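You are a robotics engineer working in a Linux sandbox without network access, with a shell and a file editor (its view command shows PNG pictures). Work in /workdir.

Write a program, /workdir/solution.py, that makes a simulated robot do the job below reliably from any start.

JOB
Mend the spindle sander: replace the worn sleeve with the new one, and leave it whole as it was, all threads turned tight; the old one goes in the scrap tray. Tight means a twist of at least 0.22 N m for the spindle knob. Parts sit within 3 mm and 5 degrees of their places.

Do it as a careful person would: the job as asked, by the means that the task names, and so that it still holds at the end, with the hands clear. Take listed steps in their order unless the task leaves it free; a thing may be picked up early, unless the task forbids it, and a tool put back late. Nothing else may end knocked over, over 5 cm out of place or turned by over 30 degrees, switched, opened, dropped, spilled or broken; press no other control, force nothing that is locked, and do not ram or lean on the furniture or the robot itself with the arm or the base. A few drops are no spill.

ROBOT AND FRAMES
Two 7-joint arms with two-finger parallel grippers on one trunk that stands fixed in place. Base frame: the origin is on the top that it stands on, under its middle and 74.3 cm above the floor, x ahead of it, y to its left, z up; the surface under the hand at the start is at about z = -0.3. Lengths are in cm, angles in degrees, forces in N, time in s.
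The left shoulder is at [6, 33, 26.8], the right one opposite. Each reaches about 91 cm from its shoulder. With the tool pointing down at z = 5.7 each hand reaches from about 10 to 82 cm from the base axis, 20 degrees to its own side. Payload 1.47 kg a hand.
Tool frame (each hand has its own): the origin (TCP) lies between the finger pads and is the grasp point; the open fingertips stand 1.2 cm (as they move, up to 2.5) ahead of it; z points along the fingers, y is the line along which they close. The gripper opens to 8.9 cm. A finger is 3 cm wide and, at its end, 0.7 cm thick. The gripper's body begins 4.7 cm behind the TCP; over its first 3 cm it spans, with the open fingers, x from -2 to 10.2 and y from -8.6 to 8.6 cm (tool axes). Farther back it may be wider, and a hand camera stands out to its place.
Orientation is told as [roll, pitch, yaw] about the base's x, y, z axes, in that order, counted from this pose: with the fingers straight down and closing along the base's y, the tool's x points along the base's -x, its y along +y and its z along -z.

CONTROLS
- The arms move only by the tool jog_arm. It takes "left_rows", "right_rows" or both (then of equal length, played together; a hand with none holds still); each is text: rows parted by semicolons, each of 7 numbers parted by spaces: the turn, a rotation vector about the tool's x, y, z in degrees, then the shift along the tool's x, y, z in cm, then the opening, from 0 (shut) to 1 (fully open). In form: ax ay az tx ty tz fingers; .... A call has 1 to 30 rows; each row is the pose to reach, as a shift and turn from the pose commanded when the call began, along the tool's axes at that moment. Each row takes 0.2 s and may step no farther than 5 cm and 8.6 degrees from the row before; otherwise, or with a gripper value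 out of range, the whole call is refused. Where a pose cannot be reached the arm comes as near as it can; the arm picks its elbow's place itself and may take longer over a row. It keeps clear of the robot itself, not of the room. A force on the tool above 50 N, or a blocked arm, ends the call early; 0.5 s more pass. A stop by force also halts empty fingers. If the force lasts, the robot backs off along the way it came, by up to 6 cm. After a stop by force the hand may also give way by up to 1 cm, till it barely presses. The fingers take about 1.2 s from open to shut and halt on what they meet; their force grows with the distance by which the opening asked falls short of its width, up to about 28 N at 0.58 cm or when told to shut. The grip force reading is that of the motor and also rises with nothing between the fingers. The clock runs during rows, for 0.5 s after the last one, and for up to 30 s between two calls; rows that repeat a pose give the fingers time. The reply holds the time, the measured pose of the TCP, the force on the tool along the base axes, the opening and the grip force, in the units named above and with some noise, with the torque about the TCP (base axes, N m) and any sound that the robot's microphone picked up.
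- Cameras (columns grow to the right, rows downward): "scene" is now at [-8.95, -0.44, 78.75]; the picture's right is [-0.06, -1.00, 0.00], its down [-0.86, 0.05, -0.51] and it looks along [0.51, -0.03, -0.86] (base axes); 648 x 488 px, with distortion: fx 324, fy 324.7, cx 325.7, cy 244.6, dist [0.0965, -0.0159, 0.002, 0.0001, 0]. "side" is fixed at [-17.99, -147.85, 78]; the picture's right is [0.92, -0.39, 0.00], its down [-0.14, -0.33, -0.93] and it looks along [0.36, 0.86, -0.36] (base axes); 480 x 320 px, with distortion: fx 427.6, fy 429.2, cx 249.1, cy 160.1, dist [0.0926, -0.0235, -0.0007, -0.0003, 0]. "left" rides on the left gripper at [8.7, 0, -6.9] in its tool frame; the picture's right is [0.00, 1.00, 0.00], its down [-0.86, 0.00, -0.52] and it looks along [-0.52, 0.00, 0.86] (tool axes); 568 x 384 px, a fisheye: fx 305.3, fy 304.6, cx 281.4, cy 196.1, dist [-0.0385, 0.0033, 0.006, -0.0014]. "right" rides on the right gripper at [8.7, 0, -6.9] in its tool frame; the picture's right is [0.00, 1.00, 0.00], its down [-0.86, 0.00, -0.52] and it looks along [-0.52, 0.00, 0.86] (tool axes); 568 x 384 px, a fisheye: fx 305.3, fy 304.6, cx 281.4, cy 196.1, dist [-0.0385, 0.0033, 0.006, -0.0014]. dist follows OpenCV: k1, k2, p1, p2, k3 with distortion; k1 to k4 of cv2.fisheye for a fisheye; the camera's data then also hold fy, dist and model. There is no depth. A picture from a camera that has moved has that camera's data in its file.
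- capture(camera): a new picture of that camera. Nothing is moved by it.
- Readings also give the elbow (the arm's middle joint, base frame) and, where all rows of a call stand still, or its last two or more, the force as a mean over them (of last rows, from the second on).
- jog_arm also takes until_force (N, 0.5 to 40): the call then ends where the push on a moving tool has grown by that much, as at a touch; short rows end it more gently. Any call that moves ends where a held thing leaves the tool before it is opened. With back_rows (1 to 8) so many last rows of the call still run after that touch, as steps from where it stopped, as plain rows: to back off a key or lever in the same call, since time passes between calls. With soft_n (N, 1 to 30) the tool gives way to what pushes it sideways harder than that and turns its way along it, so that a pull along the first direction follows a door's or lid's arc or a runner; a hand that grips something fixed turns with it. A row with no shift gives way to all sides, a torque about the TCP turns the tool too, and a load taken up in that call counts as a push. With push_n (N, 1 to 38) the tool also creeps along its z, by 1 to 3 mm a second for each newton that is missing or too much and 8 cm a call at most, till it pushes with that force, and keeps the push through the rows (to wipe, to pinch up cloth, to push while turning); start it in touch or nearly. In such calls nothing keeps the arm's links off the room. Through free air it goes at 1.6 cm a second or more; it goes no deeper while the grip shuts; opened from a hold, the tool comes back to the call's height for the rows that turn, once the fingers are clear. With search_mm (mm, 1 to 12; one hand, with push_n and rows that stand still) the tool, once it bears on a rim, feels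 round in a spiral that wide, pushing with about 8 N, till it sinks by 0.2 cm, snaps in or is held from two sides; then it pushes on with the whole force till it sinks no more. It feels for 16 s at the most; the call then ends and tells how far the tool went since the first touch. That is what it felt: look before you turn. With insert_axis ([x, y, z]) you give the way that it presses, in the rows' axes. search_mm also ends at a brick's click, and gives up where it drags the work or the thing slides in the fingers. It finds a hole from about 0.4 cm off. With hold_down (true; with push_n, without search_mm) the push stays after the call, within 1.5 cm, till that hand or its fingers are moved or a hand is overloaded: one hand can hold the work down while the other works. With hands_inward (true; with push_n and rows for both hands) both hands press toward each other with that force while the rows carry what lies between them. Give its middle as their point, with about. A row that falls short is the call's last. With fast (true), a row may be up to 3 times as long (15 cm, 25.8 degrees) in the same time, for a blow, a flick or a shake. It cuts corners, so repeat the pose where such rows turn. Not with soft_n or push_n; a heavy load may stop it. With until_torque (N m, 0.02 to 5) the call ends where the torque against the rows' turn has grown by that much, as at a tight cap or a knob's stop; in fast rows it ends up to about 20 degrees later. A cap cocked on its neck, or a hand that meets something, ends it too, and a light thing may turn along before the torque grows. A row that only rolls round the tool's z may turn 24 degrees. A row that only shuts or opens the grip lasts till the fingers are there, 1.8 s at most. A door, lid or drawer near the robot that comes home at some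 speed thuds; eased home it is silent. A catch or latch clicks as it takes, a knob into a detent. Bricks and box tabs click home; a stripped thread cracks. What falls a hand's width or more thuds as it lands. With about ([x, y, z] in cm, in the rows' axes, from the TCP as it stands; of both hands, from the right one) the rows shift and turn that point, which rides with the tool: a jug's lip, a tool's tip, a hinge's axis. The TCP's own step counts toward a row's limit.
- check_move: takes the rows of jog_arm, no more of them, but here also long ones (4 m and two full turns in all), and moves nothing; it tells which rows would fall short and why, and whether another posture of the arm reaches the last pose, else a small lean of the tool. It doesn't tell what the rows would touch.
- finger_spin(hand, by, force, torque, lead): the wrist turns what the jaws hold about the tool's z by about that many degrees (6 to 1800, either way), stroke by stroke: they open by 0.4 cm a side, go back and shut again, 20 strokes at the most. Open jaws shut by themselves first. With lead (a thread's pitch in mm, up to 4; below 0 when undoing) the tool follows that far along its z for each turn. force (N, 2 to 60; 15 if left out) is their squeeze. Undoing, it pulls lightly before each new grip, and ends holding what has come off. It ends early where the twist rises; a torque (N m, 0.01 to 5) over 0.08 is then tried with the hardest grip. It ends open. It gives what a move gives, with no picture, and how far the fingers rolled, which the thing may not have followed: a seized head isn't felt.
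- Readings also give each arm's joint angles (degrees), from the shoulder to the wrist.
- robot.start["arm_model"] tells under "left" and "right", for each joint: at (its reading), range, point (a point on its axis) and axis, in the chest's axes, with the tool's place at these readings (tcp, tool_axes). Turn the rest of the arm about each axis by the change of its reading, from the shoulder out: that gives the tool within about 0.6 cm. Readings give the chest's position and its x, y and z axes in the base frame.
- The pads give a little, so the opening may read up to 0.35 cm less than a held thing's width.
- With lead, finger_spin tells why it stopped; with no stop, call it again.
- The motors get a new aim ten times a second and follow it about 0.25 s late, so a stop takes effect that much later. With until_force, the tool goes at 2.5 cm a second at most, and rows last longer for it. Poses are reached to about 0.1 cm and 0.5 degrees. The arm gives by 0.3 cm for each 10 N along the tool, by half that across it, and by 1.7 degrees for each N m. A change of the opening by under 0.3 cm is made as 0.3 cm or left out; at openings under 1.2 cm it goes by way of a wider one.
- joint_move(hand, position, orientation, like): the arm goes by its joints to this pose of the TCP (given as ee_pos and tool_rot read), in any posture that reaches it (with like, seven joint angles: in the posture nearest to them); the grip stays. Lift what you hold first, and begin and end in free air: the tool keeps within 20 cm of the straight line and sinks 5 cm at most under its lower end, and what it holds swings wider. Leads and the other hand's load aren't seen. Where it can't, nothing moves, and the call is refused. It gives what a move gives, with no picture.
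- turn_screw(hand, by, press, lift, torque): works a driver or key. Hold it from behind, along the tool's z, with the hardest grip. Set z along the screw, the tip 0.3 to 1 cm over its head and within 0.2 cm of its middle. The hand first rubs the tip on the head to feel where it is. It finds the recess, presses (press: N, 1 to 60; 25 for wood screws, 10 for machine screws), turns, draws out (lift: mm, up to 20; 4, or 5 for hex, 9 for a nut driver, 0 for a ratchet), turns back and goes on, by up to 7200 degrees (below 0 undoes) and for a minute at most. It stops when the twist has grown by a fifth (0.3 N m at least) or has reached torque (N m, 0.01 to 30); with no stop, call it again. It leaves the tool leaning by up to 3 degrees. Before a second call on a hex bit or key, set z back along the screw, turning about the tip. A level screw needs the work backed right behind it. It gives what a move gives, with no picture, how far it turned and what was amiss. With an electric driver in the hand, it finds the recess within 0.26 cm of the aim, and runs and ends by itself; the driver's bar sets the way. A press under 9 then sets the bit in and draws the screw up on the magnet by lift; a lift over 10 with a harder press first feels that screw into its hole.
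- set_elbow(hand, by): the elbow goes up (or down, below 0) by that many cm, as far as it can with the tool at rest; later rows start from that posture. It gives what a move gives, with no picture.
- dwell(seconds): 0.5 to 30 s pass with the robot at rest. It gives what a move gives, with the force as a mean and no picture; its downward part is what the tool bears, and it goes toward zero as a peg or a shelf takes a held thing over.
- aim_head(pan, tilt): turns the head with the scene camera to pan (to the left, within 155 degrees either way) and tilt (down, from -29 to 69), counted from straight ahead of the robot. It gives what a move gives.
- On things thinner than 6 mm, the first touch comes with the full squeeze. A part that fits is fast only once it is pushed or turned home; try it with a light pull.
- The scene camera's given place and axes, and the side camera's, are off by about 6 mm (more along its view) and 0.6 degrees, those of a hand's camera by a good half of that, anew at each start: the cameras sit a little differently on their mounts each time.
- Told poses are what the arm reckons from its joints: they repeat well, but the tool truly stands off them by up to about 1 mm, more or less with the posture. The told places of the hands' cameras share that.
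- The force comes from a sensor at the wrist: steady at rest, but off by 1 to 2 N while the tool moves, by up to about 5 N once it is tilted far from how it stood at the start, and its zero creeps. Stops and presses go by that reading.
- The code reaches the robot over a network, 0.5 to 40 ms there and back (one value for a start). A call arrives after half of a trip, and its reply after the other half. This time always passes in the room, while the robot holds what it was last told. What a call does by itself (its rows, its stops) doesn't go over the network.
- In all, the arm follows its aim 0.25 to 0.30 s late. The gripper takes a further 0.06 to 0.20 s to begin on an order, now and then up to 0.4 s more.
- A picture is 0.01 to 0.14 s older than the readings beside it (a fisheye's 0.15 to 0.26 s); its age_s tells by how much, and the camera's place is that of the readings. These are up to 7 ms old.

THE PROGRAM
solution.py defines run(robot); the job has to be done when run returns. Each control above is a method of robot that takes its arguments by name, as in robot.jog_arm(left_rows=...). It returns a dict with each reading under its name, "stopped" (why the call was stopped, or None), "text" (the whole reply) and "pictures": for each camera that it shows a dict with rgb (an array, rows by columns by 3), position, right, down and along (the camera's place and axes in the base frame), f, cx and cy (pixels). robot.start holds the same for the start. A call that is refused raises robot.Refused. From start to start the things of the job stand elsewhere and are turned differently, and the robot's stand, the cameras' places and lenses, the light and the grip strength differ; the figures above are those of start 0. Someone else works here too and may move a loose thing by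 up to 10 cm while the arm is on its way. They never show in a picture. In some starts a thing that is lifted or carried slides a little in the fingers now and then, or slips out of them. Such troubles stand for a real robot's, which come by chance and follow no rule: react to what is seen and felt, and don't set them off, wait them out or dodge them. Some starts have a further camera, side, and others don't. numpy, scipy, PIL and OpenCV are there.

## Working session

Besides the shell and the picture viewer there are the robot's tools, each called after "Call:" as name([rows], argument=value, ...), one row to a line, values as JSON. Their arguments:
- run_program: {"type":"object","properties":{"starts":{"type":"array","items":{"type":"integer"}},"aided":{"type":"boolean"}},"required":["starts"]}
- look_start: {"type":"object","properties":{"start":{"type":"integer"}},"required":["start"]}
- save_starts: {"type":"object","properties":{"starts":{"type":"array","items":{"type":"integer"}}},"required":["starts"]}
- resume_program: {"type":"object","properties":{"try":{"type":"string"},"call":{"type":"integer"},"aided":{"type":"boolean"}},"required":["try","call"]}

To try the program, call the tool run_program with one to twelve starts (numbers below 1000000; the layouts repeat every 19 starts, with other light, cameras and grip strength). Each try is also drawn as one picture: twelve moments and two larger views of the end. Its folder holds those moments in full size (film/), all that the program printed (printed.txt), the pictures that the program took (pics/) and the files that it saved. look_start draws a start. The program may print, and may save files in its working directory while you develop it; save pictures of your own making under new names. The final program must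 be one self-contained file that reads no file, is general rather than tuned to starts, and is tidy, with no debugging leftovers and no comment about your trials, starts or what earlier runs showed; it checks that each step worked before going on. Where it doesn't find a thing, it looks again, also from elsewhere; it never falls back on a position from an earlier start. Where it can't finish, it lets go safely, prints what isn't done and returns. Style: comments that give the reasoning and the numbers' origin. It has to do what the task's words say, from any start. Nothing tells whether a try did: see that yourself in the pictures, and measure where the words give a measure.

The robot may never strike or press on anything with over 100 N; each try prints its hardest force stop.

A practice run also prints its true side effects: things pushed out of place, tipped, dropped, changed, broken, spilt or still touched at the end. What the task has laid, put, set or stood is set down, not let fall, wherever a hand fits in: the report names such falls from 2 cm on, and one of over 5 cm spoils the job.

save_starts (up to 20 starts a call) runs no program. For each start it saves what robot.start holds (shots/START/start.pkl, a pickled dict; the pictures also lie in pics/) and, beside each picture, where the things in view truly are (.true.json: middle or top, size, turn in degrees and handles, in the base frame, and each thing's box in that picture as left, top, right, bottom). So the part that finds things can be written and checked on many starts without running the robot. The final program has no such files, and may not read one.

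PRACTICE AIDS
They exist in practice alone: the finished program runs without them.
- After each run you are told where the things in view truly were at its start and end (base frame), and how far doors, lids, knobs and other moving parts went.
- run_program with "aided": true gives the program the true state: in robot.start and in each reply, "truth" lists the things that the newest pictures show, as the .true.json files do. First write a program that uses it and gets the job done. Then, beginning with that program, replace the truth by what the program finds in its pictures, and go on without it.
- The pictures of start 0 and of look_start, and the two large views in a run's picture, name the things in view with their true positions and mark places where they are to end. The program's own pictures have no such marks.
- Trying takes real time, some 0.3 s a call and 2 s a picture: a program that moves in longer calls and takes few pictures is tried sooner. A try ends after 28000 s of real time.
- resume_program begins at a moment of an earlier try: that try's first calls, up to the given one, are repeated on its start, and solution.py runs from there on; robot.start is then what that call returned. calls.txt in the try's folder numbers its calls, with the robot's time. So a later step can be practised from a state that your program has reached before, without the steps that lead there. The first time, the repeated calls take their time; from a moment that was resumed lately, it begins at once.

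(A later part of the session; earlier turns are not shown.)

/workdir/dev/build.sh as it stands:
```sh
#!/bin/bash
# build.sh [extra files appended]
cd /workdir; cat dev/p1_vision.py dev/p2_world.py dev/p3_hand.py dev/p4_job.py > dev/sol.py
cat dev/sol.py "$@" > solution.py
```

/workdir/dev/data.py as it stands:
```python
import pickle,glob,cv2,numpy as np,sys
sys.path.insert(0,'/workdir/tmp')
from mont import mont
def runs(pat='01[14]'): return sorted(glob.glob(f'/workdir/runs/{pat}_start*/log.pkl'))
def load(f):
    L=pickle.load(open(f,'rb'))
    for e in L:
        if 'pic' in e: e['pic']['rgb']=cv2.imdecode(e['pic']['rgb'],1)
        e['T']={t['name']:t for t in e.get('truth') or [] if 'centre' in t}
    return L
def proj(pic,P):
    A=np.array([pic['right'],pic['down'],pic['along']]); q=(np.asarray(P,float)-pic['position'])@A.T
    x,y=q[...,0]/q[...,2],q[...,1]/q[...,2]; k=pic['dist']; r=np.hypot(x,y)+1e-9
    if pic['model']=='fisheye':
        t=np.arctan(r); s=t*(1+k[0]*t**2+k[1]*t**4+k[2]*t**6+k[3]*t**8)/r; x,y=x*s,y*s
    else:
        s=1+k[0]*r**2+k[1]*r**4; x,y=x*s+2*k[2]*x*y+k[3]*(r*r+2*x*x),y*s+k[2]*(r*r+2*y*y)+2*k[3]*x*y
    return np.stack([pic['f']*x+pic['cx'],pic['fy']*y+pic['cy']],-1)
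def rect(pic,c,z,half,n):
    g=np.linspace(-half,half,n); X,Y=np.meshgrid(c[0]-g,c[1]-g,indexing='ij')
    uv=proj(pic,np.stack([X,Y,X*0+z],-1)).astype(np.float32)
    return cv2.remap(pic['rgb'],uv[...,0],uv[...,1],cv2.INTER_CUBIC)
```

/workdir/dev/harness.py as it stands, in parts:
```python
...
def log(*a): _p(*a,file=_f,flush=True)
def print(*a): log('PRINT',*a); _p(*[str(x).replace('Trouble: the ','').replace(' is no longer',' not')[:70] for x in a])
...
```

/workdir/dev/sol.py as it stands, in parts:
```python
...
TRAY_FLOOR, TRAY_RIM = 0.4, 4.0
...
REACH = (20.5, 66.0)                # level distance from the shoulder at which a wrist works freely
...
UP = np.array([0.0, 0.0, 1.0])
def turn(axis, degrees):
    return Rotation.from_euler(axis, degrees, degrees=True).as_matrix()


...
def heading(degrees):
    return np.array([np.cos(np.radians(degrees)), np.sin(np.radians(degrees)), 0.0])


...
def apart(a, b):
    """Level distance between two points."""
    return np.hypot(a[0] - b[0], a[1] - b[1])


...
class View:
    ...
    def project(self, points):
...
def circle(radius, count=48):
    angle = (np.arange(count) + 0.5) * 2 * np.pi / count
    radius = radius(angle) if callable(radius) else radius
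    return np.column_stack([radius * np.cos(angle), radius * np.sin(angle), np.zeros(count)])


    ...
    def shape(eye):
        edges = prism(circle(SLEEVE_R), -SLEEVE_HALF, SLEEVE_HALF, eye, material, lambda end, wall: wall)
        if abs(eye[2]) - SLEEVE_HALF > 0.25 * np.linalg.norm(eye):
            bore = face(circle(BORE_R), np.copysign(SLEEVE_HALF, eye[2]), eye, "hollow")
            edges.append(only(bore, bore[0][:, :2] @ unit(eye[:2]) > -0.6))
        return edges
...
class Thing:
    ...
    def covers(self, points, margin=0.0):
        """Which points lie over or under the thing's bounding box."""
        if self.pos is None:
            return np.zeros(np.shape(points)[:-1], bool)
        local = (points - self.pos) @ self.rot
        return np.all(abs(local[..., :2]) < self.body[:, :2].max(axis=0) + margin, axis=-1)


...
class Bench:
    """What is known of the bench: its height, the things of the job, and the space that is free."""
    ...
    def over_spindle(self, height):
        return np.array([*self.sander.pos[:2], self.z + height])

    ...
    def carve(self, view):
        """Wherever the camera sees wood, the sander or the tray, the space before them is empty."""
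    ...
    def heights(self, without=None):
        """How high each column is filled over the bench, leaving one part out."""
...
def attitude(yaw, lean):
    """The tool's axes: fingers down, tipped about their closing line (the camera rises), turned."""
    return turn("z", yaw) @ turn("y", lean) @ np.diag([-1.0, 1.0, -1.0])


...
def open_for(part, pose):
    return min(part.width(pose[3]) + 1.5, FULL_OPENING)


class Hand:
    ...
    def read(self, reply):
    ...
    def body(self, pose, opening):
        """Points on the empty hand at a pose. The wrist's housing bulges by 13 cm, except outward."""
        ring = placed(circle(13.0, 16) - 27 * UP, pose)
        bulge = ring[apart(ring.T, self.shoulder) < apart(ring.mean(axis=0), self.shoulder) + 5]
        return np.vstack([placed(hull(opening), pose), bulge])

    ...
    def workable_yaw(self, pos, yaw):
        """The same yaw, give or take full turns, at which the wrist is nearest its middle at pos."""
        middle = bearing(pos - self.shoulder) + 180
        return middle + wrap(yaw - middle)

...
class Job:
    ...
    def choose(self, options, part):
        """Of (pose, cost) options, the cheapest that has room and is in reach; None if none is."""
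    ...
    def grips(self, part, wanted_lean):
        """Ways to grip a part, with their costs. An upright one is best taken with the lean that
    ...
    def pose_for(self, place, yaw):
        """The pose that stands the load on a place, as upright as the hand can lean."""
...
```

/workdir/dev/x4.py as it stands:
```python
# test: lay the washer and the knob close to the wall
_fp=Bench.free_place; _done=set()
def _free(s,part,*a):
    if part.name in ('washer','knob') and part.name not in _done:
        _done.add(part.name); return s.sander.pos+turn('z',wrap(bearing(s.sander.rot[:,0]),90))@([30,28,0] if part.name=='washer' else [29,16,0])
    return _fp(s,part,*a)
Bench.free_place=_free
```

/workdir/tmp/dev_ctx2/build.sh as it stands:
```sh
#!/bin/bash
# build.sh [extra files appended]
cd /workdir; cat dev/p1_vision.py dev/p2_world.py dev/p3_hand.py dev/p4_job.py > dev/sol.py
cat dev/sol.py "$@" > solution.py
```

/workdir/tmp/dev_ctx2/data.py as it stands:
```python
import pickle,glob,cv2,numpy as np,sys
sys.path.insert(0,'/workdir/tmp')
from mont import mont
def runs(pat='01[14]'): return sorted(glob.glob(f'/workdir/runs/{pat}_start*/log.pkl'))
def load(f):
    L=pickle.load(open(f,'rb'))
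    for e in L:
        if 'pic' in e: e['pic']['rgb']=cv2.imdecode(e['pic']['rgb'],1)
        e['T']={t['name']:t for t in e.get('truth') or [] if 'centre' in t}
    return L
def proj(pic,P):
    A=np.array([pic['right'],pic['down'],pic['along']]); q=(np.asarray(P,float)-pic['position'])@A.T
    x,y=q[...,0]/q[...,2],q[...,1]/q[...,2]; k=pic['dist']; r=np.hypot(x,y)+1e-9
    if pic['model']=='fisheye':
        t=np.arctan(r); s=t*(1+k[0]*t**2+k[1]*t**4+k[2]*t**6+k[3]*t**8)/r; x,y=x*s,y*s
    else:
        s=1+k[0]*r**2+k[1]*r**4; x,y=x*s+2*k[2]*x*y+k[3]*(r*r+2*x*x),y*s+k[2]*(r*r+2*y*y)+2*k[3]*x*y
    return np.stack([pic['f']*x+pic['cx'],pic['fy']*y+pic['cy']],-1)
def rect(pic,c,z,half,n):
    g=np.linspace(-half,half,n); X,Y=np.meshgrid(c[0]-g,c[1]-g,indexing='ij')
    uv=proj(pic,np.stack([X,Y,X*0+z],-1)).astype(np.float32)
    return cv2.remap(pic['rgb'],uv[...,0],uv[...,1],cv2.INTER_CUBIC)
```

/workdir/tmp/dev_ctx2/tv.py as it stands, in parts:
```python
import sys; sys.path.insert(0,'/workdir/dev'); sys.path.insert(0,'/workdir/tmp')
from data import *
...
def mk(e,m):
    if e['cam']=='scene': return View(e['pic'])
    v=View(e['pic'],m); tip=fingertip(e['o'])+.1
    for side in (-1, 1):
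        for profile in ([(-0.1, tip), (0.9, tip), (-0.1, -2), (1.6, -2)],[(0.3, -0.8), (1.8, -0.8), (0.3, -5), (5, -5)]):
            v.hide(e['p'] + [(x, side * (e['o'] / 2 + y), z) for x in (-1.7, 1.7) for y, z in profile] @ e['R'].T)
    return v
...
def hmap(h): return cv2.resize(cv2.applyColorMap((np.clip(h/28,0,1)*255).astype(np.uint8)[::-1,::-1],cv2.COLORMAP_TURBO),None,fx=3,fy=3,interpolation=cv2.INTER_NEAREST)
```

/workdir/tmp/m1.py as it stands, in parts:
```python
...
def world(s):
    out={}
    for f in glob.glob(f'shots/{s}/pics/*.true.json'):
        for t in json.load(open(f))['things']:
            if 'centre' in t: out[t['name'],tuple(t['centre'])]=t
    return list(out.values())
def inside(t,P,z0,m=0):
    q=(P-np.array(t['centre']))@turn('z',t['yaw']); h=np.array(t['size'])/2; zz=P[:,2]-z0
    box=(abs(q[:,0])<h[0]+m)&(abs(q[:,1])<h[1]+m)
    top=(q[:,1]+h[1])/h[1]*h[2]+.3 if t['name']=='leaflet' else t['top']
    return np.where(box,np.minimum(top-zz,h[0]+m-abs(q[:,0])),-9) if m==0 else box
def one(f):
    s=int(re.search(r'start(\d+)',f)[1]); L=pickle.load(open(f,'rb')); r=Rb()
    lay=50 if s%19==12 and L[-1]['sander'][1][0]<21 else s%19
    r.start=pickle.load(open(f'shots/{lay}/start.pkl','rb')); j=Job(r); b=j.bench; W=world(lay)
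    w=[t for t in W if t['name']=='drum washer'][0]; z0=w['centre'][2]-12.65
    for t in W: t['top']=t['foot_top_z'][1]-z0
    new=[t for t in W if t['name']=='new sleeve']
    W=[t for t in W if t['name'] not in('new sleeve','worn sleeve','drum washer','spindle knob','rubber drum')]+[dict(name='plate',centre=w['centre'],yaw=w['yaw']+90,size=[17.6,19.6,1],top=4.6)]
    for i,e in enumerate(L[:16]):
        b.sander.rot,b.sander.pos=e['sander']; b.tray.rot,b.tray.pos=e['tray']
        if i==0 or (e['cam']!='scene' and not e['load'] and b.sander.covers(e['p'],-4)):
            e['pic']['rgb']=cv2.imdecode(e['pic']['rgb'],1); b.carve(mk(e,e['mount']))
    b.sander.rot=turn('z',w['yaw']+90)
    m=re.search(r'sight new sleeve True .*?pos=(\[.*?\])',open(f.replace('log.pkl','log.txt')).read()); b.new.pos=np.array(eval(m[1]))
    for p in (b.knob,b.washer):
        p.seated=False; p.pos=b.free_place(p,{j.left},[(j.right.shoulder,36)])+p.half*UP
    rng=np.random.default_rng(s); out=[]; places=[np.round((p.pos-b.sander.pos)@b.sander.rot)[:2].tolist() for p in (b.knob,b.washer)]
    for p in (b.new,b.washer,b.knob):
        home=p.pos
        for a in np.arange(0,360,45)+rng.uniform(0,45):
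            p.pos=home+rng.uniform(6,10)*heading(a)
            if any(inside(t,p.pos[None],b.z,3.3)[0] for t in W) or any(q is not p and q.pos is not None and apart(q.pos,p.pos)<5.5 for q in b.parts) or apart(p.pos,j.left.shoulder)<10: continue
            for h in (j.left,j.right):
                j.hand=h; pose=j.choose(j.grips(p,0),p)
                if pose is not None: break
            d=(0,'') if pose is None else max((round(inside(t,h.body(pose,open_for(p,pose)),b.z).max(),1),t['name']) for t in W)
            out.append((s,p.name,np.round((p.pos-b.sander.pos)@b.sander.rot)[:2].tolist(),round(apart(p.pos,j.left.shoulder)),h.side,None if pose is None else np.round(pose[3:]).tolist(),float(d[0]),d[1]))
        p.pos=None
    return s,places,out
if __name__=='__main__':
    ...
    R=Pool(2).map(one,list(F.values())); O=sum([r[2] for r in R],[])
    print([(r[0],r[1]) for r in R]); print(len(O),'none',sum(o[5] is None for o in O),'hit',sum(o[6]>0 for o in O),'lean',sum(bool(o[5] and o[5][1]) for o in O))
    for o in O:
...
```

```bash
cd /workdir && for s in 103 4 2; do echo == $s; grep "choose\|PRINT\| check \|sight [wk]" runs/040_start$s/log.txt | grep -v worn| cut -c1-110 | tr '\n' ';' | sed 's/  */ /g; s/match=([^)]*)//g; s/tilt[^;]*//g'; echo; done; python - <<'E'
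import re,glob,numpy as np
for f in sorted(glob.glob('/workdir/runs/040*/log.txt')):
    F=[(np.hypot(*eval(m[2])[:2]),eval(m[1])[0]) for m in re.finditer(r' p=(\[.*?\]).*? f=(\[.*?\])',open(f).read()) if eval(m[1])[0]>45]
    print(f[-22:],'max side force far out',max(F))
E
grep -B3 -A8 "PRINT Tr" runs/040_start4/log.txt | cut -c1-250
```

```text
== 103
 choose left [52.3, 24.5, 2.4, 235.8, 0.0]; sight knob True  pos=[52.32, 24.75, 0.84] ; choose left [22.9, 9.3, 13.3, 90.0, 0.0]; choose left [53.4, 36.7, 1.2, 330.0, 0.0]; sight washer True  pos=[53.51, 36.67, 0.05] ; choose right [22.9, 9.4, 11.2, 270.0, 0.0]; choose right [22.3, -12.5, 7.1, 240.0, 0.0]; choose left [44.4, 21.6, 6.6, 240.1, 0.0]; choose left [22.9, 9.3, 20.4, 240.1, 0.0]; sight washer True  pos=[53.49, 36.68, 0.05] ; choose left [53.5, 36.7, 1.9, 330.0, 0.0];PRINT Trouble: the washer is no longer where it was seen; sight washer True  pos=[47.81, 33.81, 0.05] ; sight washer True  pos=[47.76, 33.82, 0.05] ; choose left [47.8, 33.8, 1.9, 135.0, 0.0]; choose left [22.9, 9.3, 15.7, 135.0, 0.0]; sight knob True  pos=[52.34, 24.77, 0.84] ; choose left [52.3, 24.9, 2.4, 20.4, 0.0];
== 4
 choose left [56.5, 13.3, 2.5, 11.4, 0.0]; sight knob True  pos=[56.45, 13.34, 0.86] ; choose left [25.8, 0.9, 13.4, 180.0, 0.0]; choose left [58.9, 25.2, 1.3, 30.0, 0.0]; sight washer True  pos=[58.8, 25.14, 0.07] ; choose right [25.9, 1.2, 11.2, 255.0, -15.0]; choose right [23.1, -20.7, 7.0, 255.0, -15.2]; choose left [40.3, 11.1, 6.6, 150.1, 0.0]; choose left [25.8, 0.9, 20.4, 150.1, 0.0];PRINT Trouble: the new sleeve is no longer in the fingers; choose left [40.3, 11.1, 6.6, 150.0, 0.0]; choose left [25.8, 0.9, 20.4, 120.0, 0.0]; sight washer True  pos=[58.79, 25.19, 0.07] ; choose left [58.8, 25.2, 1.9, 30.0, 0.0]; choose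 left [25.8, 0.9, 15.7, 30.0, 0.0]; sight knob True  pos=[56.43, 13.34, 0.86] ; choose left [56.5, 13.2, 2.5, 12.0, 0.0];
== 2
 choose left [62.9, 15.0, 2.8, 14.2, 0.0]; sight knob True  pos=[62.92, 15.27, 1.25] ; choose left [32.9, 1.2, 13.7, 135.0, 0.0]; choose left [64.9, 26.9, 1.7, 30.0, 0.0]; sight washer True  pos=[64.89, 27.08, 0.46] ; choose right [32.8, 1.1, 11.6, 165.0, 0.0]; choose right [31.1, -20.8, 7.3, 195.0, 0.0]; choose left [43.7, 23.4, 7.0, 165.2, 0.0]; choose left [32.9, 1.2, 20.8, 135.2, 0.0]; sight washer True  pos=[64.88, 27.09, 0.46] ; choose left [64.9, 27.1, 2.3, 30.0, 0.0]; choose left [32.9, 1.2, 16.1, 30.0, 0.0]; sight knob True  pos=[62.92, 15.25, 1.25] ; choose left [63.0, 15.1, 2.9, 14.2, 0.0];PRINT Trouble: the knob is no longer where it was seen; sight knob True  pos=[56.81, 17.53, 1.25] ; sight knob True  pos=[56.73, 17.6, 1.25] ; choose left [56.6, 17.5, 2.9, 123.8, 0.0];
s/040_start103/log.txt max side force far out (np.float64(0.806225774829855), 50.88)
uns/040_start2/log.txt max side force far out (np.float64(1.0770329614269007), 62.89)
uns/040_start4/log.txt max side force far out (np.float64(0.7), 56.31)
    192 jog l {'until_force': 10} t=329.9 p=[40.41, 11.16, 7.23] r=[0.1, 0.0, 150.0] f=[0.1, -0.4, -0.4] mz=-0.02 o=4.08 g=5.4 q3,7=22,4  
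  choose left [25.8, 0.9, 20.4, 150.1, 0.0]
    194 jog l  t=332.3 p=[40.4, 11.09, 18.96] r=[0.1, 0.3, 150.0] f=[0.5, -0.1, -0.1] mz=-0.02 o=3.84 g=0.1 q3,7=21,-1 stopped in row 10 (left hand): the held thing left the tool; the commanded pose is now the measured one 
PRINT Trouble: the new sleeve is no longer in the fingers
put_on new sleeve
find new sleeve
    196 jog l  t=334.3 p=[40.4, 11.11, 26.05] r=[0.2, 0.0, 147.4] f=[-0.1, 0.2, 0.0] mz=-0.02 o=3.84 g=0.1 q3,7=20,-5  
    198 pic#22 left
  sight new sleeve True match=([0.47], 1) pos=[40.28, 11.11, 3.41] tilt=0.0 err=[-0.02, 0.01, 0.01] truetilt=0
  locate new sleeve seated=False sup=([], 0) z=0.00 yaw=-0
pick new sleeve 
  choose left [40.3, 11.1, 6.6, 150.0, 0.0]
```

```bash
cd /workdir && python - <<'E'
s=open('tmp/m1.py').read()
i=s.index("    for p in (b.new,b.washer,b.knob):"); j=s.index("    return s,places,out")
s=s[:i]+'''    W=[t for t in W if t['name']!='scrap tray']; home=b.tray.pos; h=j.hand=j.worker=j.right; p=b.worn
    for a in np.arange(0,360,24)+rng.uniform(0,24):
        b.tray.pos=home+rng.uniform(3,10)*heading(a); B=b.tray.body@b.tray.rot.T+b.tray.pos
        if any(inside(t,B,b.z,.01).any() for t in W) or apart(B.T,h.shoulder).min()<7: continue
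        lean = -15 if apart(b.tray.pos, h.shoulder) < REACH[0] + 0.5 else 0
        p.seated=True; p.pos=b.over_spindle(p.seat+p.half); g=j.choose(j.grips(p,lean),p)
        h.aim=g; R=attitude(*g[3:]); h.load,h.load_rot,h.load_pos=p,R.T,(p.pos-g[:3])@R
        place=b.tray.pos+TRAY_FLOOR*UP
        pose=j.choose([(j.pose_for(place,h.workable_yaw(place,g[3]+t)),0) for t in range(0,360,15)],p)
        d=(0,'') if pose is None else max((round(inside(t,h.body(pose,open_for(p,pose)),b.z).max(),1),t['name']) for t in W)
        out.append((s,np.round((place-b.sander.pos)@b.sander.rot)[:2].tolist(),round(apart(place,h.shoulder),1),0,h.side,None if pose is None else np.round(pose[3:]).tolist(),float(d[0]),d[1]))
'''+s[j:]
s=s.replace("print([(r[0],r[1]) for r in R]); ","")
open('tmp/m2.py','w').write(s)
E
python tmp/m2.py
```

```text
215 none 0 hit 0 lean 57
```

```bash
cd /workdir && dev/build.sh dev/harness.py && cp dev/sol.py tmp/sol_041.py
```

```text
(no output)
```

Call:
run_program(starts=[122,141,133,135,136,146,148,150,151,139,137,149])

```text
start 122: the program ran to its end; ended at 513 s after 313 calls; force stops 0; side effects: none; picture: runs/041_start122/film.png
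truly, at the start (base frame, cm): new sleeve middle [44.4, 21.7, 3.5], turned -131.0 degrees; drum washer middle [22.9, 9.4, 12.4], turned -91.0 degrees; spindle knob middle [22.9, 9.2, 14.1], turned -91.0 degrees; worn sleeve middle [22.9, 9.4, 8.1], turned -91.0 degrees; scrap tray top [22.5, -12.6, 0.1], turned -91.0 degrees; leaflet middle [48.3, -8.3, 13.0], turned -83.0 degrees; scrap tray middle [22.5, -12.6, 1.7], turned -91.0 degrees; pale diagonal middle [34.4, 50.7, 1.6], turned -91.0 degrees; pale diagonal middle [29.9, 50.7, 1.6], turned -91.0 degrees; pale diagonal middle [25.4, 50.8, 1.6], turned -91.0 degrees; diagonal holder middle [27.6, 50.8, 0.5], turned -91.0 degrees; pale diagonal middle [20.9, 50.9, 1.6], turned -91.0 degrees
truly, at the end (base frame, cm): new sleeve middle [22.9, 9.4, 8.1], turned 145.0 degrees; drum washer middle [23.0, 9.3, 12.4], turned -108.0 degrees; spindle knob middle [22.8, 9.5, 14.1], turned 138.0 degrees; worn sleeve middle [22.7, -12.6, 3.9], turned -136.0 degrees; scrap tray top [22.5, -12.6, 0.1], turned -91.0 degrees; scrap tray middle [22.5, -12.6, 1.7], turned -91.0 degrees; leaflet middle [48.3, -8.3, 13.0], turned -83.0 degrees
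The sander has its new sleeve and the knob is tight; the worn sleeve i

start 141: the program ran to its end; ended at 572 s after 342 calls; force stops 0; side effects: none; picture: runs/041_start141/film.png
truly, at the start (base frame, cm): new sleeve middle [44.4, 21.7, 3.6], turned -131.0 degrees; drum washer middle [22.9, 9.4, 12.5], turned -91.0 degrees; spindle knob middle [22.9, 9.2, 14.2], turned -91.0 degrees; worn sleeve middle [22.9, 9.4, 8.2], turned -91.0 degrees; scrap tray top [22.5, -12.6, 0.2], turned -91.0 degrees; leaflet middle [48.3, -8.3, 13.1], turned -83.0 degrees; scrap tray middle [22.5, -12.6, 1.8], turned -91.0 degrees; pale diagonal middle [34.4, 50.7, 1.7], turned -91.0 degrees; pale diagonal middle [29.9, 50.7, 1.7], turned -91.0 degrees
truly, at the end (base frame, cm): new sleeve middle [22.9, 9.3, 8.2], turned -124.0 degrees; drum washer middle [22.9, 9.4, 12.5], turned -138.0 degrees; spindle knob middle [22.8, 9.5, 14.2], turned 139.0 degrees; worn sleeve middle [22.7, -12.5, 4.0], turned -126.0 degrees; scrap tray top [22.5, -12.6, 0.2], turned -91.0 degrees; scrap tray middle [22.5, -12.6, 1.8], turned -91.0 degrees; leaflet middle [48.3, -8.3, 13.1], turned -83.0 degrees
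washer not in the fingers
washer not in the fingers
The sander has its new sleeve and the knob is tight; the worn sleeve i

start 133: the program ran to its end; ended at 510 s after 311 calls; force stops 0; side effects: none; picture: runs/041_start133/film.png
truly, at the start (base frame, cm): new sleeve middle [37.9, 17.8, 3.0], turned 21.0 degrees; drum washer middle [34.0, 0.5, 11.8], turned -91.0 degrees; spindle knob middle [34.0, 0.4, 13.5], turned -91.0 degrees; worn sleeve middle [34.0, 0.5, 7.6], turned -91.0 degrees; scrap tray top [33.7, -21.5, -0.4], turned -91.0 degrees; leaflet middle [56.5, -19.7, 12.5], turned -85.0 degrees; scrap tray middle [33.7, -21.5, 1.2], turned -91.0 degrees; pale diagonal middle [36.3, 42.0, 1.1], turned -91.0 degrees; pale diagonal middle [40.8, 41.9, 1.1], turned -91.0 degrees; pale diagonal middle [31.8, 42.1, 1.1], turned -91.0 degrees; pale diagonal middle [45.3, 41.9, 1.1], turned -91.0 degrees; diagonal holder middle [38.5, 42.0, 0.0], turned -91.0 degrees
truly, at the end (base frame, cm): new sleeve middle [34.0, 0.5, 7.6], turned 20.0 degrees; drum washer middle [33.9, 0.5, 11.8], turned -18.0 degrees; spindle knob middle [34.0, 0.7, 13.5], turned 69.0 degrees; worn sleeve middle [33.9, -21.6, 3.4], turned -76.0 degrees; scrap tray top [33.9, -21.5, -0.4], turned -91.0 degrees; scrap tray middle [33.9, -21.5, 1.2], turned -91.0 degrees; leaflet middle [56.5, -19.7, 12.5], turned -85.0 degrees
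The sander has its new sleeve and the knob is tight; the worn sleeve i

start 135: the program ran to its end; ended at 503 s after 309 calls; force stops 0; side effects: none; picture: runs/041_start135/film.png
truly, at the start (base frame, cm): new sleeve middle [43.6, 23.3, 3.7], turned -58.0 degrees; drum washer middle [32.8, 1.1, 12.5], turned -94.0 degrees; spindle knob middle [32.8, 1.0, 14.2], turned -94.0 degrees; worn sleeve middle [32.8, 1.1, 8.3], turned -94.0 degrees; scrap tray top [31.1, -20.8, 0.3], turned -94.0 degrees; leaflet middle [58.2, -25.9, 13.2], turned -93.0 degrees; scrap tray middle [31.1, -20.8, 1.9], turned -94.0 degrees
truly, at the end (base frame, cm): new sleeve middle [32.9, 1.1, 8.3], turned -59.0 degrees; drum washer middle [32.9, 1.1, 12.6], turned -126.0 degrees; spindle knob middle [32.9, 1.2, 14.3], turned 35.0 degrees; worn sleeve middle [31.1, -20.9, 4.1], turned -139.0 degrees; scrap tray top [31.1, -20.8, 0.3], turned -94.0 degrees; scrap tray middle [31.1, -20.8, 1.9], turned -94.0 degrees; leaflet middle [58.2, -25.9, 13.2], turned -93.0 degrees
The sander has its new sleeve and the knob is tight; the worn sleeve i

start 136: the program ran to its end; ended at 511 s after 308 calls; force stops 0; side effects: none; picture: runs/041_start136/film.png
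truly, at the start (base frame, cm): new sleeve middle [25.7, 20.0, 3.3], turned -161.0 degrees; drum washer middle [26.3, 0.5, 12.2], turned -86.0 degrees; spindle knob middle [26.3, 0.4, 13.9], turned -86.0 degrees; worn sleeve middle [26.3, 0.5, 7.9], turned -86.0 degrees; scrap tray top [27.7, -21.4, -0.1], turned -86.0 degrees; leaflet middle [48.4, -23.6, 12.8], turned -86.0 degrees; scrap tray middle [27.7, -21.4, 1.5], turned -86.0 degrees
truly, at the end (base frame, cm): new sleeve middle [26.3, 0.5, 7.9], turned -177.0 degrees; drum washer middle [26.2, 0.5, 12.2], turned -66.0 degrees; spindle knob middle [26.1, 0.6, 13.9], turned 167.0 degrees; worn sleeve middle [27.9, -21.6, 3.7], turned -120.0 degrees; scrap tray top [27.7, -21.4, -0.1], turned -86.0 degrees; scrap tray middle [27.7, -21.4, 1.5], turned -86.0 degrees; leaflet middle [48.4, -23.6, 12.8], turned -86.0 degrees
The sander has its new sleeve and the knob is tight; the worn sleeve i

start 146: the program ran to its end; ended at 521 s after 323 calls; force stops 0; side effects: none; picture: runs/041_start146/film.png
truly, at the start (base frame, cm): new sleeve middle [31.8, 21.7, 3.4], turned -7.0 degrees; drum washer middle [26.0, 7.4, 12.3], turned -88.0 degrees; spindle knob middle [26.0, 7.2, 14.0], turned -88.0 degrees; worn sleeve middle [26.0, 7.4, 8.0], turned -88.0 degrees; scrap tray top [26.7, -14.6, 0.0], turned -88.0 degrees; leaflet middle [49.6, -10.4, 12.9], turned -88.0 degrees; scrap tray middle [26.7, -14.6, 1.6], turned -88.0 degrees
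truly, at the end (base frame, cm): new sleeve middle [26.0, 7.4, 8.0], turned 23.0 degrees; drum washer middle [26.0, 7.4, 12.3], turned -75.0 degrees; spindle knob middle [26.2, 7.4, 14.0], turned 24.0 degrees; worn sleeve middle [26.7, -14.7, 3.8], turned -88.0 degrees; scrap tray top [26.7, -14.6, 0.0], turned -88.0 degrees; scrap tray middle [26.7, -14.6, 1.6], turned -88.0 degrees; leaflet middle [49.6, -10.4, 12.9], turned -88.0 degrees
new sleeve not where it was seen
The sander has its new sleeve and the knob is tight; the worn sleeve i

start 148: the program ran to its end; ended at 503 s after 304 calls; force stops 0; side effects: none; picture: runs/041_start148/film.png
truly, at the start (base frame, cm): new sleeve middle [27.8, 20.5, 3.2], turned 56.0 degrees; drum washer middle [27.6, 3.1, 12.1], turned -92.0 degrees; spindle knob middle [27.6, 3.0, 13.8], turned -92.0 degrees; worn sleeve middle [27.6, 3.1, 7.8], turned -92.0 degrees; scrap tray top [26.8, -18.8, -0.2], turned -92.0 degrees; leaflet middle [49.3, -16.3, 12.7], turned -99.0 degrees; scrap tray middle [26.8, -18.8, 1.4], turned -92.0 degrees
truly, at the end (base frame, cm): new sleeve middle [27.6, 3.2, 7.8], turned 40.0 degrees; drum washer middle [27.6, 3.1, 12.1], turned -94.0 degrees; spindle knob middle [27.7, 3.3, 13.8], turned 63.0 degrees; worn sleeve middle [26.9, -18.8, 3.6], turned -92.0 degrees; scrap tray top [26.8, -18.8, -0.2], turned -92.0 degrees; leaflet middle [49.3, -16.3, 12.7], turned -99.0 degrees; scrap tray middle [26.8, -18.8, 1.4], turned -92.0 degrees
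The sander has its new sleeve and the knob is tight; the worn sleeve i

start 150: the program ran to its end; ended at 522 s after 307 calls; force stops 0; side effects: none; picture: runs/041_start150/film.png
truly, at the start (base frame, cm): new sleeve middle [24.9, 19.7, 3.0], turned 71.0 degrees; drum washer middle [27.8, 0.3, 11.8], turned -95.0 degrees; spindle knob middle [27.8, 0.1, 13.5], turned -95.0 degrees; worn sleeve middle [27.8, 0.3, 7.6], turned -95.0 degrees; scrap tray top [26.0, -21.6, -0.4], turned -95.0 degrees; leaflet middle [52.6, -18.1, 12.4], turned -89.0 degrees; scrap tray middle [26.0, -21.6, 1.2], turned -95.0 degrees; pale diagonal middle [37.4, 41.1, 1.1], turned -95.0 degrees; pale diagonal middle [32.9, 41.5, 1.1], turned -95.0 degrees; pale diagonal middle [41.9, 40.8, 1.1], turned -95.0 degrees; pale diagonal middle [28.4, 41.9, 1.1], turned -95.0 degrees; diagonal holder middle [35.2, 41.3, 0.0], turned -95.0 degrees
truly, at the end (base frame, cm): new sleeve middle [27.8, 0.3, 7.6], turned 57.0 degrees; drum washer middle [27.8, 0.3, 11.8], turned -33.0 degrees; spindle knob middle [27.8, 0.4, 13.5], turned 60.0 degrees; worn sleeve middle [25.9, -21.6, 3.4], turned -169.0 degrees; scrap tray top [26.0, -21.6, -0.4], turned -95.0 degrees; scrap tray middle [26.0, -21.6, 1.2], turned -95.0 degrees; leaflet middle [52.6, -18.1, 12.4], turned -89.0 degrees
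The sander has its new sleeve and the knob is tight; the worn sleeve i

start 151: the program ran to its end; ended at 540 s after 337 calls; force stops 0; side effects: none; picture: runs/041_start151/film.png
truly, at the start (base frame, cm): new sleeve middle [17.5, 16.5, 3.1], turned 150.0 degrees; drum washer middle [26.3, -0.4, 12.0], turned -94.0 degrees; spindle knob middle [26.3, -0.6, 13.7], turned -94.0 degrees; worn sleeve middle [26.3, -0.4, 7.7], turned -94.0 degrees; scrap tray top [24.7, -22.4, -0.3], turned -94.0 degrees; leaflet middle [49.8, -24.0, 12.6], turned -83.0 degrees; scrap tray middle [24.7, -22.4, 1.3], turned -94.0 degrees; pale diagonal middle [40.1, 40.2, 1.2], turned -94.0 degrees; pale diagonal middle [35.6, 40.5, 1.2], turned -94.0 degrees; pale diagonal middle [31.1, 40.8, 1.2], turned -94.0 degrees; diagonal holder middle [33.4, 40.7, 0.1], turned -94.0 degrees; pale diagonal middle [26.6, 41.2, 1.2], turned -94.0 degrees
truly, at the end (base frame, cm): new sleeve middle [26.4, -0.4, 7.7], turned 118.0 degrees; drum washer middle [26.3, -0.4, 11.9], turned -87.0 degrees; spindle knob middle [26.4, -0.6, 13.6], turned -62.0 degrees; worn sleeve middle [24.8, -22.4, 3.5], turned -94.0 degrees; scrap tray top [24.7, -22.4, -0.3], turned -94.0 degrees; scrap tray middle [24.7, -22.4, 1.3], turned -94.0 degrees; leaflet middle [49.8, -24.0, 12.6], turned -83.0 degrees
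The sander has its new sleeve and the knob is tight; the worn sleeve i

start 139: the program ran to its end; ended at 512 s after 311 calls; force stops 0; side effects: none; picture: runs/041_start139/film.png
truly, at the start (base frame, cm): new sleeve middle [43.1, 21.4, 3.3], turned -65.0 degrees; drum washer middle [28.0, 9.8, 12.2], turned -89.0 degrees; spindle knob middle [28.0, 9.7, 13.9], turned -89.0 degrees; worn sleeve middle [28.0, 9.8, 7.9], turned -89.0 degrees; scrap tray top [28.4, -12.2, -0.1], turned -89.0 degrees; leaflet middle [54.3, -16.4, 12.8], turned -84.0 degrees; pale diagonal middle [38.0, 51.5, 1.4], turned -89.0 degrees; pale diagonal middle [33.5, 51.4, 1.4], turned -89.0 degrees; pale diagonal middle [29.0, 51.3, 1.4], turned -89.0 degrees; diagonal holder middle [31.2, 51.4, 0.3], turned -89.0 degrees; pale diagonal middle [24.5, 51.2, 1.4], turned -89.0 degrees; scrap tray middle [28.4, -12.2, 1.5], turned -89.0 degrees
truly, at the end (base frame, cm): new sleeve middle [28.0, 9.9, 7.9], turned -102.0 degrees; drum washer middle [28.0, 9.8, 12.2], turned -116.0 degrees; spindle knob middle [28.1, 9.9, 13.9], turned 33.0 degrees; worn sleeve middle [28.7, -11.9, 3.7], turned -125.0 degrees; scrap tray top [28.4, -12.2, -0.1], turned -89.0 degrees; scrap tray middle [28.4, -12.2, 1.5], turned -89.0 degrees; leaflet middle [54.3, -16.4, 12.8], turned -84.0 degrees
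The sander has its new sleeve and the knob is tight; the worn sleeve i

start 137: the program ran to its end; ended at 518 s after 304 calls; force stops 0; side effects: none; picture: runs/041_start137/film.png
truly, at the start (base frame, cm): new sleeve middle [40.3, 11.1, 3.1], turned 23.0 degrees; drum washer middle [25.8, 0.9, 12.0], turned -97.0 degrees; spindle knob middle [25.8, 0.8, 13.7], turned -97.0 degrees; worn sleeve middle [25.8, 0.9, 7.7], turned -97.0 degrees; scrap tray top [23.1, -20.9, -0.3], turned -97.0 degrees; leaflet middle [45.8, -28.0, 12.6], turned -100.0 degrees; scrap tray middle [23.1, -20.9, 1.3], turned -97.0 degrees
truly, at the end (base frame, cm): new sleeve middle [25.8, 0.9, 7.7], turned 24.0 degrees; drum washer middle [25.7, 0.9, 12.0], turned -130.0 degrees; spindle knob middle [25.9, 1.0, 13.7], turned 61.0 degrees; worn sleeve middle [23.3, -21.1, 3.5], turned -125.0 degrees; scrap tray top [23.1, -20.9, -0.3], turned -97.0 degrees; scrap tray middle [23.1, -20.9, 1.3], turned -97.0 degrees; leaflet middle [47.7, -29.3, 12.6], turned -97.0 degrees
The sander has its new sleeve and the knob is tight; the worn sleeve i

start 149: the program ran to its end; ended at 545 s after 331 calls; force stops 0; side effects: none; picture: runs/041_start149/film.png
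truly, at the start (base frame, cm): new sleeve middle [36.6, 5.0, 3.5], turned 69.0 degrees; drum washer middle [26.7, -7.3, 12.4], turned -93.0 degrees; spindle knob middle [26.7, -7.5, 14.1], turned -93.0 degrees; worn sleeve middle [26.7, -7.3, 8.1], turned -93.0 degrees; scrap tray top [25.7, -29.3, 0.1], turned -93.0 degrees; leaflet middle [46.2, -36.2, 13.0], turned -96.0 degrees; scrap tray middle [25.7, -29.3, 1.7], turned -93.0 degrees
truly, at the end (base frame, cm): new sleeve middle [26.8, -7.4, 8.1], turned 68.0 degrees; drum washer middle [26.8, -7.4, 12.4], turned -35.0 degrees; spindle knob middle [26.6, -7.2, 14.1], turned 126.0 degrees; worn sleeve middle [25.6, -29.5, 3.9], turned -93.0 degrees; scrap tray top [25.7, -29.3, 0.1], turned -93.0 degrees; scrap tray middle [25.7, -29.3, 1.7], turned -93.0 degrees; leaflet middle [46.2, -36.2, 13.0], turned -96.0 degrees
washer not in the fingers
The sander has its new sleeve and the knob is tight; the worn sleeve i
```

```bash
cd /workdir; grep -n " jog r\| set r\|choose right" runs/041_start137/log.txt | sed 's/mz=.*q3/q3/' | cut -c1-150; python - <<'E'
import sys; sys.path.insert(0,'/workdir/dev')
from tv import *
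L=pickle.load(open('/workdir/runs/041_start137/log.pkl','rb'))
ims=[]
c=np.array([45.8,-28,-0.65]); R=turn('z',-100); C=np.array([[-21,-9.65,0],[21,-9.65,0],[21,9.65,26.5],[-21,9.65,26.5],[-21,-9.65,0]])
P=np.vstack([np.linspace(a,b,40) for a,b in zip(C,C[1:])])@R.T+c
for i,e in enumerate(L):
    if e['cam']=='right':
        e['pic']['rgb']=cv2.imdecode(e['pic']['rgb'],1); v=mk(e,L[17]['mount']); im=e['pic']['rgb'][...,::-1].copy()
        for q in v.project(P[(P-v.eye)@v.axes[:,2]>1]): cv2.circle(im,tuple(int(x) for x in q),2,(0,0,255),-1)
        cv2.putText(im,f"#{i} call {e['n']}",(200,30),0,1,(0,255,0),2); ims.append(cv2.resize(im,None,fx=.5,fy=.5,interpolation=cv2.INTER_AREA))
h=hmap(np.load('/workdir/runs/041_start137/heights.npy')); ims.append(cv2.resize(h,ims[0].shape[1::-1]))
while len(ims)%4: ims.append(0*ims[0])
cv2.imwrite('/workdir/tmp/w4.png',np.vstack([np.hstack(ims[i:i+4]) for i in range(0,len(ims),4)]))
E
```

```text
8:    6 jog r  t=10.6 p=[32.8, -7.31, 28.26] r=[0.2, 0.1, -57.0] f=[-0.2, 0.3, 0.2] q3,7=-7,-77  
9:    7 jog r  t=13.2 p=[26.68, 1.01, 30.21] r=[0.0, -0.1, -121.3] f=[-0.1, -0.1, 0.2] q3,7=11,-3  
12:    11 jog r  t=15.8 p=[26.2, 1.13, 30.05] r=[0.0, 0.0, -120.8] f=[-0.4, -0.3, 0.1] q3,7=11,-3  
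14:    15 jog r  t=19.8 p=[26.17, 1.14, 15.97] r=[-0.1, 0.2, -56.7] f=[-0.1, -0.3, 0.1] q3,7=7,-65  
15:    16 jog r  t=22.6 p=[26.15, 1.06, 25.0] r=[0.3, -0.1, 14.4] f=[0.0, 0.3, 0.4] q3,7=-2,-135  
17:    20 jog r  t=27.3 p=[26.21, 1.11, 20.02] r=[0.0, 0.1, -75.7] f=[-0.4, -0.1, 0.2] q3,7=7,-46  
19:    24 jog r  t=32.3 p=[26.19, 1.11, 24.98] r=[-0.1, 0.2, -165.5] f=[-0.4, 0.2, 0.3] q3,7=15,41  
21:    28 jog r  t=37.0 p=[26.18, 1.18, 19.99] r=[-0.2, -0.1, 104.1] f=[-0.1, 0.2, 0.3] q3,7=21,131  
24:    31 jog r  t=40.4 p=[26.18, 1.18, 19.97] r=[-0.2, -0.1, 104.2] f=[-0.4, 0.1, 0.5] q3,7=21,131  
25:    32 jog r  t=41.2 p=[25.73, 0.95, 19.95] r=[-0.2, -0.1, 104.2] f=[-0.2, 0.4, 0.1] q3,7=22,131  
26:    33 jog r {'until_force': 2.5} t=44.8 p=[25.8, 0.99, 18.53] r=[-0.1, -0.1, 104.2] f=[-0.4, -0.1, 0.1] q3,7=22,131  
27:    34 jog r {'until_force': 2.5} t=48.0 p=[25.75, 0.99, 17.4] r=[-0.1, -0.1, 104.1] f=[-0.4, -0.2, 0.8] q3,7=22,131 stopped in row 13 (right hand)
28:    35 jog r  t=48.8 p=[25.72, 0.97, 18.89] r=[-0.2, -0.2, 104.1] f=[-0.1, 0.1, 0.4] q3,7=22,131  
29:    36 jog r  t=50.6 p=[25.72, 0.97, 18.87] r=[-0.2, -0.2, 104.1] f=[-0.1, 0.3, 0.5] q3,7=22,131  
32:    37 jog r  t=54.4 p=[44.5, -29.75, 24.36] r=[0.3, -0.1, 57.2] f=[-0.4, -0.1, 0.7] q3,7=-4,128  
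33:    38 jog r  t=57.8 p=[30.38, -62.1, 35.92] r=[0.2, 0.0, 9.9] f=[-0.3, 0.0, 0.3] q3,7=-27,129  
34:    39 set r {'hand': 'right', 'by': 30} t=59.1 p=[30.41, -62.11, 35.93] r=[0.1, 0.0, 10.0] f=[0.0, 0.2, 0.1] q3,7=-8,122  
152:    148 jog r  t=251.6 p=[36.29, -38.51, 20.86] r=[-0.1, 0.2, 105.2] f=[-0.3, 0.5, -0.1] q3,7=1,64  
153:    149 jog r  t=255.3 p=[24.36, -19.96, 27.42] r=[-0.1, 0.0, -144.7] f=[-0.4, 0.2, -0.2] q3,7=2,-2  
158:  choose right [25.8, 1.0, 11.0, 255.0, 0.0]
159:    153 jog r  t=259.6 p=[25.76, 1.03, 16.23] r=[-0.1, 0.1, -105.0] f=[0.0, 0.4, -0.1] q3,7=14,-18  
160:    154 jog r {'until_force': 4} t=262.4 p=[25.76, 0.97, 11.0] r=[-0.1, 0.1, -105.1] f=[-0.4, 1.1, 0.1] q3,7=15,-16  
161:    155 jog r  t=263.6 p=[25.75, 0.97, 11.01] r=[-0.1, 0.1, -105.1] f=[-0.5, 0.6, 0.2] q3,7=15,-16  
164:    156 jog r  t=266.8 p=[25.76, 0.98, 23.19] r=[-0.1, 0.1, -105.1] f=[-0.2, 0.5, 0.0] q3,7=14,-19  
167:    159 jog r {'until_force': 10} t=269.9 p=[25.75, 0.97, 23.81] r=[-0.1, 0.1, -105.1] f=[-0.1, 0.2, -0.3] q3,7=14,-19  
168:  choose right [23.3, -21.0, 6.8, 225.0, 0.0]
169:    161 jog r  t=273.0 p=[23.2, -21.0, 21.19] r=[0.0, 0.2, -135.0] f=[-0.4, 0.5, 0.0] q3,7=2,-12  
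172:    164 jog r {'until_force': 2.5} t=277.5 p=[23.26, -21.01, 14.38] r=[0.0, 0.1, -134.9] f=[-0.2, 0.2, -0.2] q3,7=2,-12  
173:    165 jog r {'until_force': 2.5} t=280.7 p=[23.23, -21.04, 8.03] r=[0.0, 0.1, -134.9] f=[0.0, 0.2, -0.4] q3,7=2,-12  
174:    166 jog r {'until_force': 2.5} t=283.5 p=[23.29, -21.0, 6.74] r=[0.0, 0.2, -134.9] f=[-0.3, 0.3, 0.0] q3,7=2,-12 stopped in row 11 (right hand
175:    167 jog r  t=284.7 p=[23.29, -21.0, 6.73] r=[0.0, 0.2, -134.9] f=[-0.7, 0.2, 0.2] q3,7=2,-12  
177:    169 jog r  t=286.9 p=[24.52, -20.16, 17.38] r=[-0.2, -0.1, -145.3] f=[-0.2, 0.1, -0.1] q3,7=4,-4  
180:    172 jog r  t=292.6 p=[30.39, -62.11, 35.99] r=[-0.1, -0.1, 129.9] f=[-0.4, 0.4, 0.1] q3,7=-28,10  
181:    173 set r {'hand': 'right', 'by': 30} t=293.9 p=[30.4, -62.1, 36.08] r=[0.0, -0.1, 130.0] f=[-0.4, 0.2, 0.1] q3,7=-9,3  
```

View /workdir/tmp/w4.png

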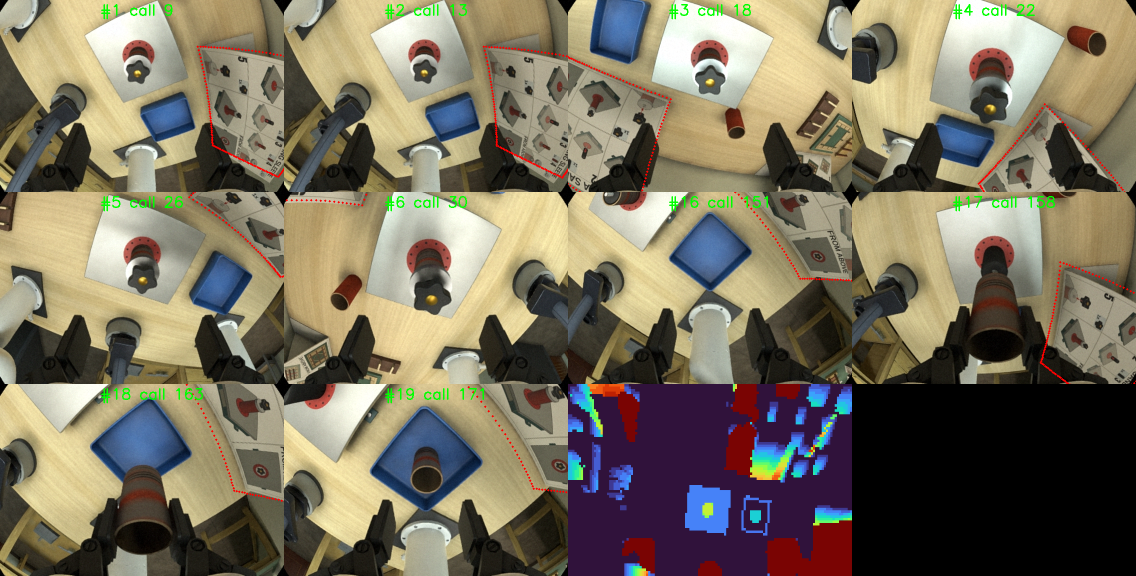

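```bash
cd /workdir && cat > tmp/c1.py <<'E'
# offline: rebuild the height map; how much of the leaflets is wrongly free, how much bare bench is wrongly filled?
import sys; sys.path.insert(0,'tmp')
from m1 import *
def build(f,upto=99):
    s=int(re.search(r'start(\d+)',f)[1]); L=pickle.load(open(f,'rb')); b=Bench()
    lay=50 if s%19==12 and L[-1]['sander'][1][0]<21 else s%19
    W=world(lay); lf=[t for t in W if t['name']=='leaflet']; C=b.cells.reshape(-1,3); tones=[]; V=[]
    for i,e in enumerate(L[:upto]):
        b.sander.rot,b.sander.pos=e['sander']; b.tray.rot,b.tray.pos=e['tray']
        if i==0 or (e['cam']!='scene' and not e['load'] and b.sander.covers(e['p'],-4)):
            e['pic']['rgb']=cv2.imdecode(e['pic']['rgb'],1); v=mk(e,e['mount']); b.carve(v); V.append((i,v))
            H=b.heights().ravel(); d=np.max([inside(t,C+H[:,None]*UP,0) for t in lf],axis=0); tones.append((i,int((d>2).sum())))
    n=(np.max([inside(t,C,0) for t in lf],axis=0)>2).sum()
    rel=(C-b.sander.pos); bare=(abs(rel[:,0]-5)<18)&(rel[:,1]>13)&(rel[:,1]<33)&(apart(C.T,[6,33])>12)
    return s,round(tones[-1][1]/n,2),round((H[bare]>0).mean(),2),[(i,k-tones[j-1][1]*(j>0)) for j,(i,k) in enumerate(tones) if k-tones[j-1][1]*(j>0)>30],b,V
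def one(f): return build(f)[:4]
if __name__=='__main__':
    R=Pool(2).map(one,runs('027')+runs('03[459]')+runs('04[1-9]'))
    print(len(R),'bare filled',np.mean([r[2] for r in R]).round(3),max(r[2] for r in R))
    for r in sorted(R,key=lambda r:-r[1])[:9]: print(r[0],r[1],r[3])
E
time python tmp/c1.py
```

```text
56 bare filled 0.004 0.03
105 0.85 [(0, 585)]
137 0.53 [(0, 360)]
43 0.18 [(0, 119)]
20 0.01 []
25 0.01 []
39 0.01 []
58 0.01 []
77 0.01 []
115 0.01 []
real	0m11.273s
user	0m20.163s
sys	0m1.717s
```

```bash
cd /workdir && sed -i 's/if i==0 or (e/if (e/' tmp/c1.py tmp/m1.py tmp/m2.py && python tmp/c1.py | head -4 && python tmp/m1.py && python tmp/m2.py && python - <<'E'
import sys; sys.path.insert(0,'/workdir/tmp')
from c1 import *
ims=[hmap(build(f'runs/{r}/log.pkl',n)[4].heights()) for n in (7,14) for r in ('041_start137','039_start105','041_start122')]
cv2.imwrite('tmp/w4.png',np.vstack([np.hstack(ims[:3]),np.hstack(ims[3:])]))
E
```

```text
56 bare filled 0.005 0.04
137 0.02 []
20 0.01 []
25 0.01 []
[(38, [[15.0, 19.0], [-17.0, 8.0]]), (115, [[10.0, 18.0], [17.0, 10.0]]), (118, [[3.0, 19.0], [13.0, 25.0]]), (100, [[3.0, 18.0], [14.0, 18.0]]), (106, [[4.0, 18.0], [15.0, 21.0]]), (51, [[18.0, 20.0], [7.0, 29.0]]), (109, [[8.0, 18.0], [17.0, 12.0]]), (53, [[11.0, 20.0], [4.0, 29.0]]), (21, [[-1.0, 19.0], [17.0, 13.0]]), (22, [[17.0, 13.0], [12.0, 24.0]]), (101, [[4.0, 18.0], [14.0, 23.0]]), (102, [[1.0, 18.0], [11.0, 23.0]]), (103, [[9.0, 19.0], [18.0, 26.0]]), (104, [[9.0, 19.0], [3.0, 28.0]]), (105, [[13.0, 18.0], [-17.0, -5.0]]), (126, [[10.0, 18.0], [10.0, 29.0]]), (111, [[-2.0, 18.0], [7.0, 26.0]]), (36, [[7.0, 18.0], [3.0, 29.0]]), (75, [[3.0, 19.0], [15.0, 15.0]]), (69, [[14.0, 18.0], [16.0, 8.0]])]
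352 none 0 hit 2 lean 64
(118, 'knob', [8.0, 14.0], 35, 'left', [18.0, 0.0], 0.8, 'plate')
(104, 'knob', [5.0, 14.0], 31, 'left', [198.0, 0.0], 0.9, 'plate')
215 none 0 hit 0 lean 57
```

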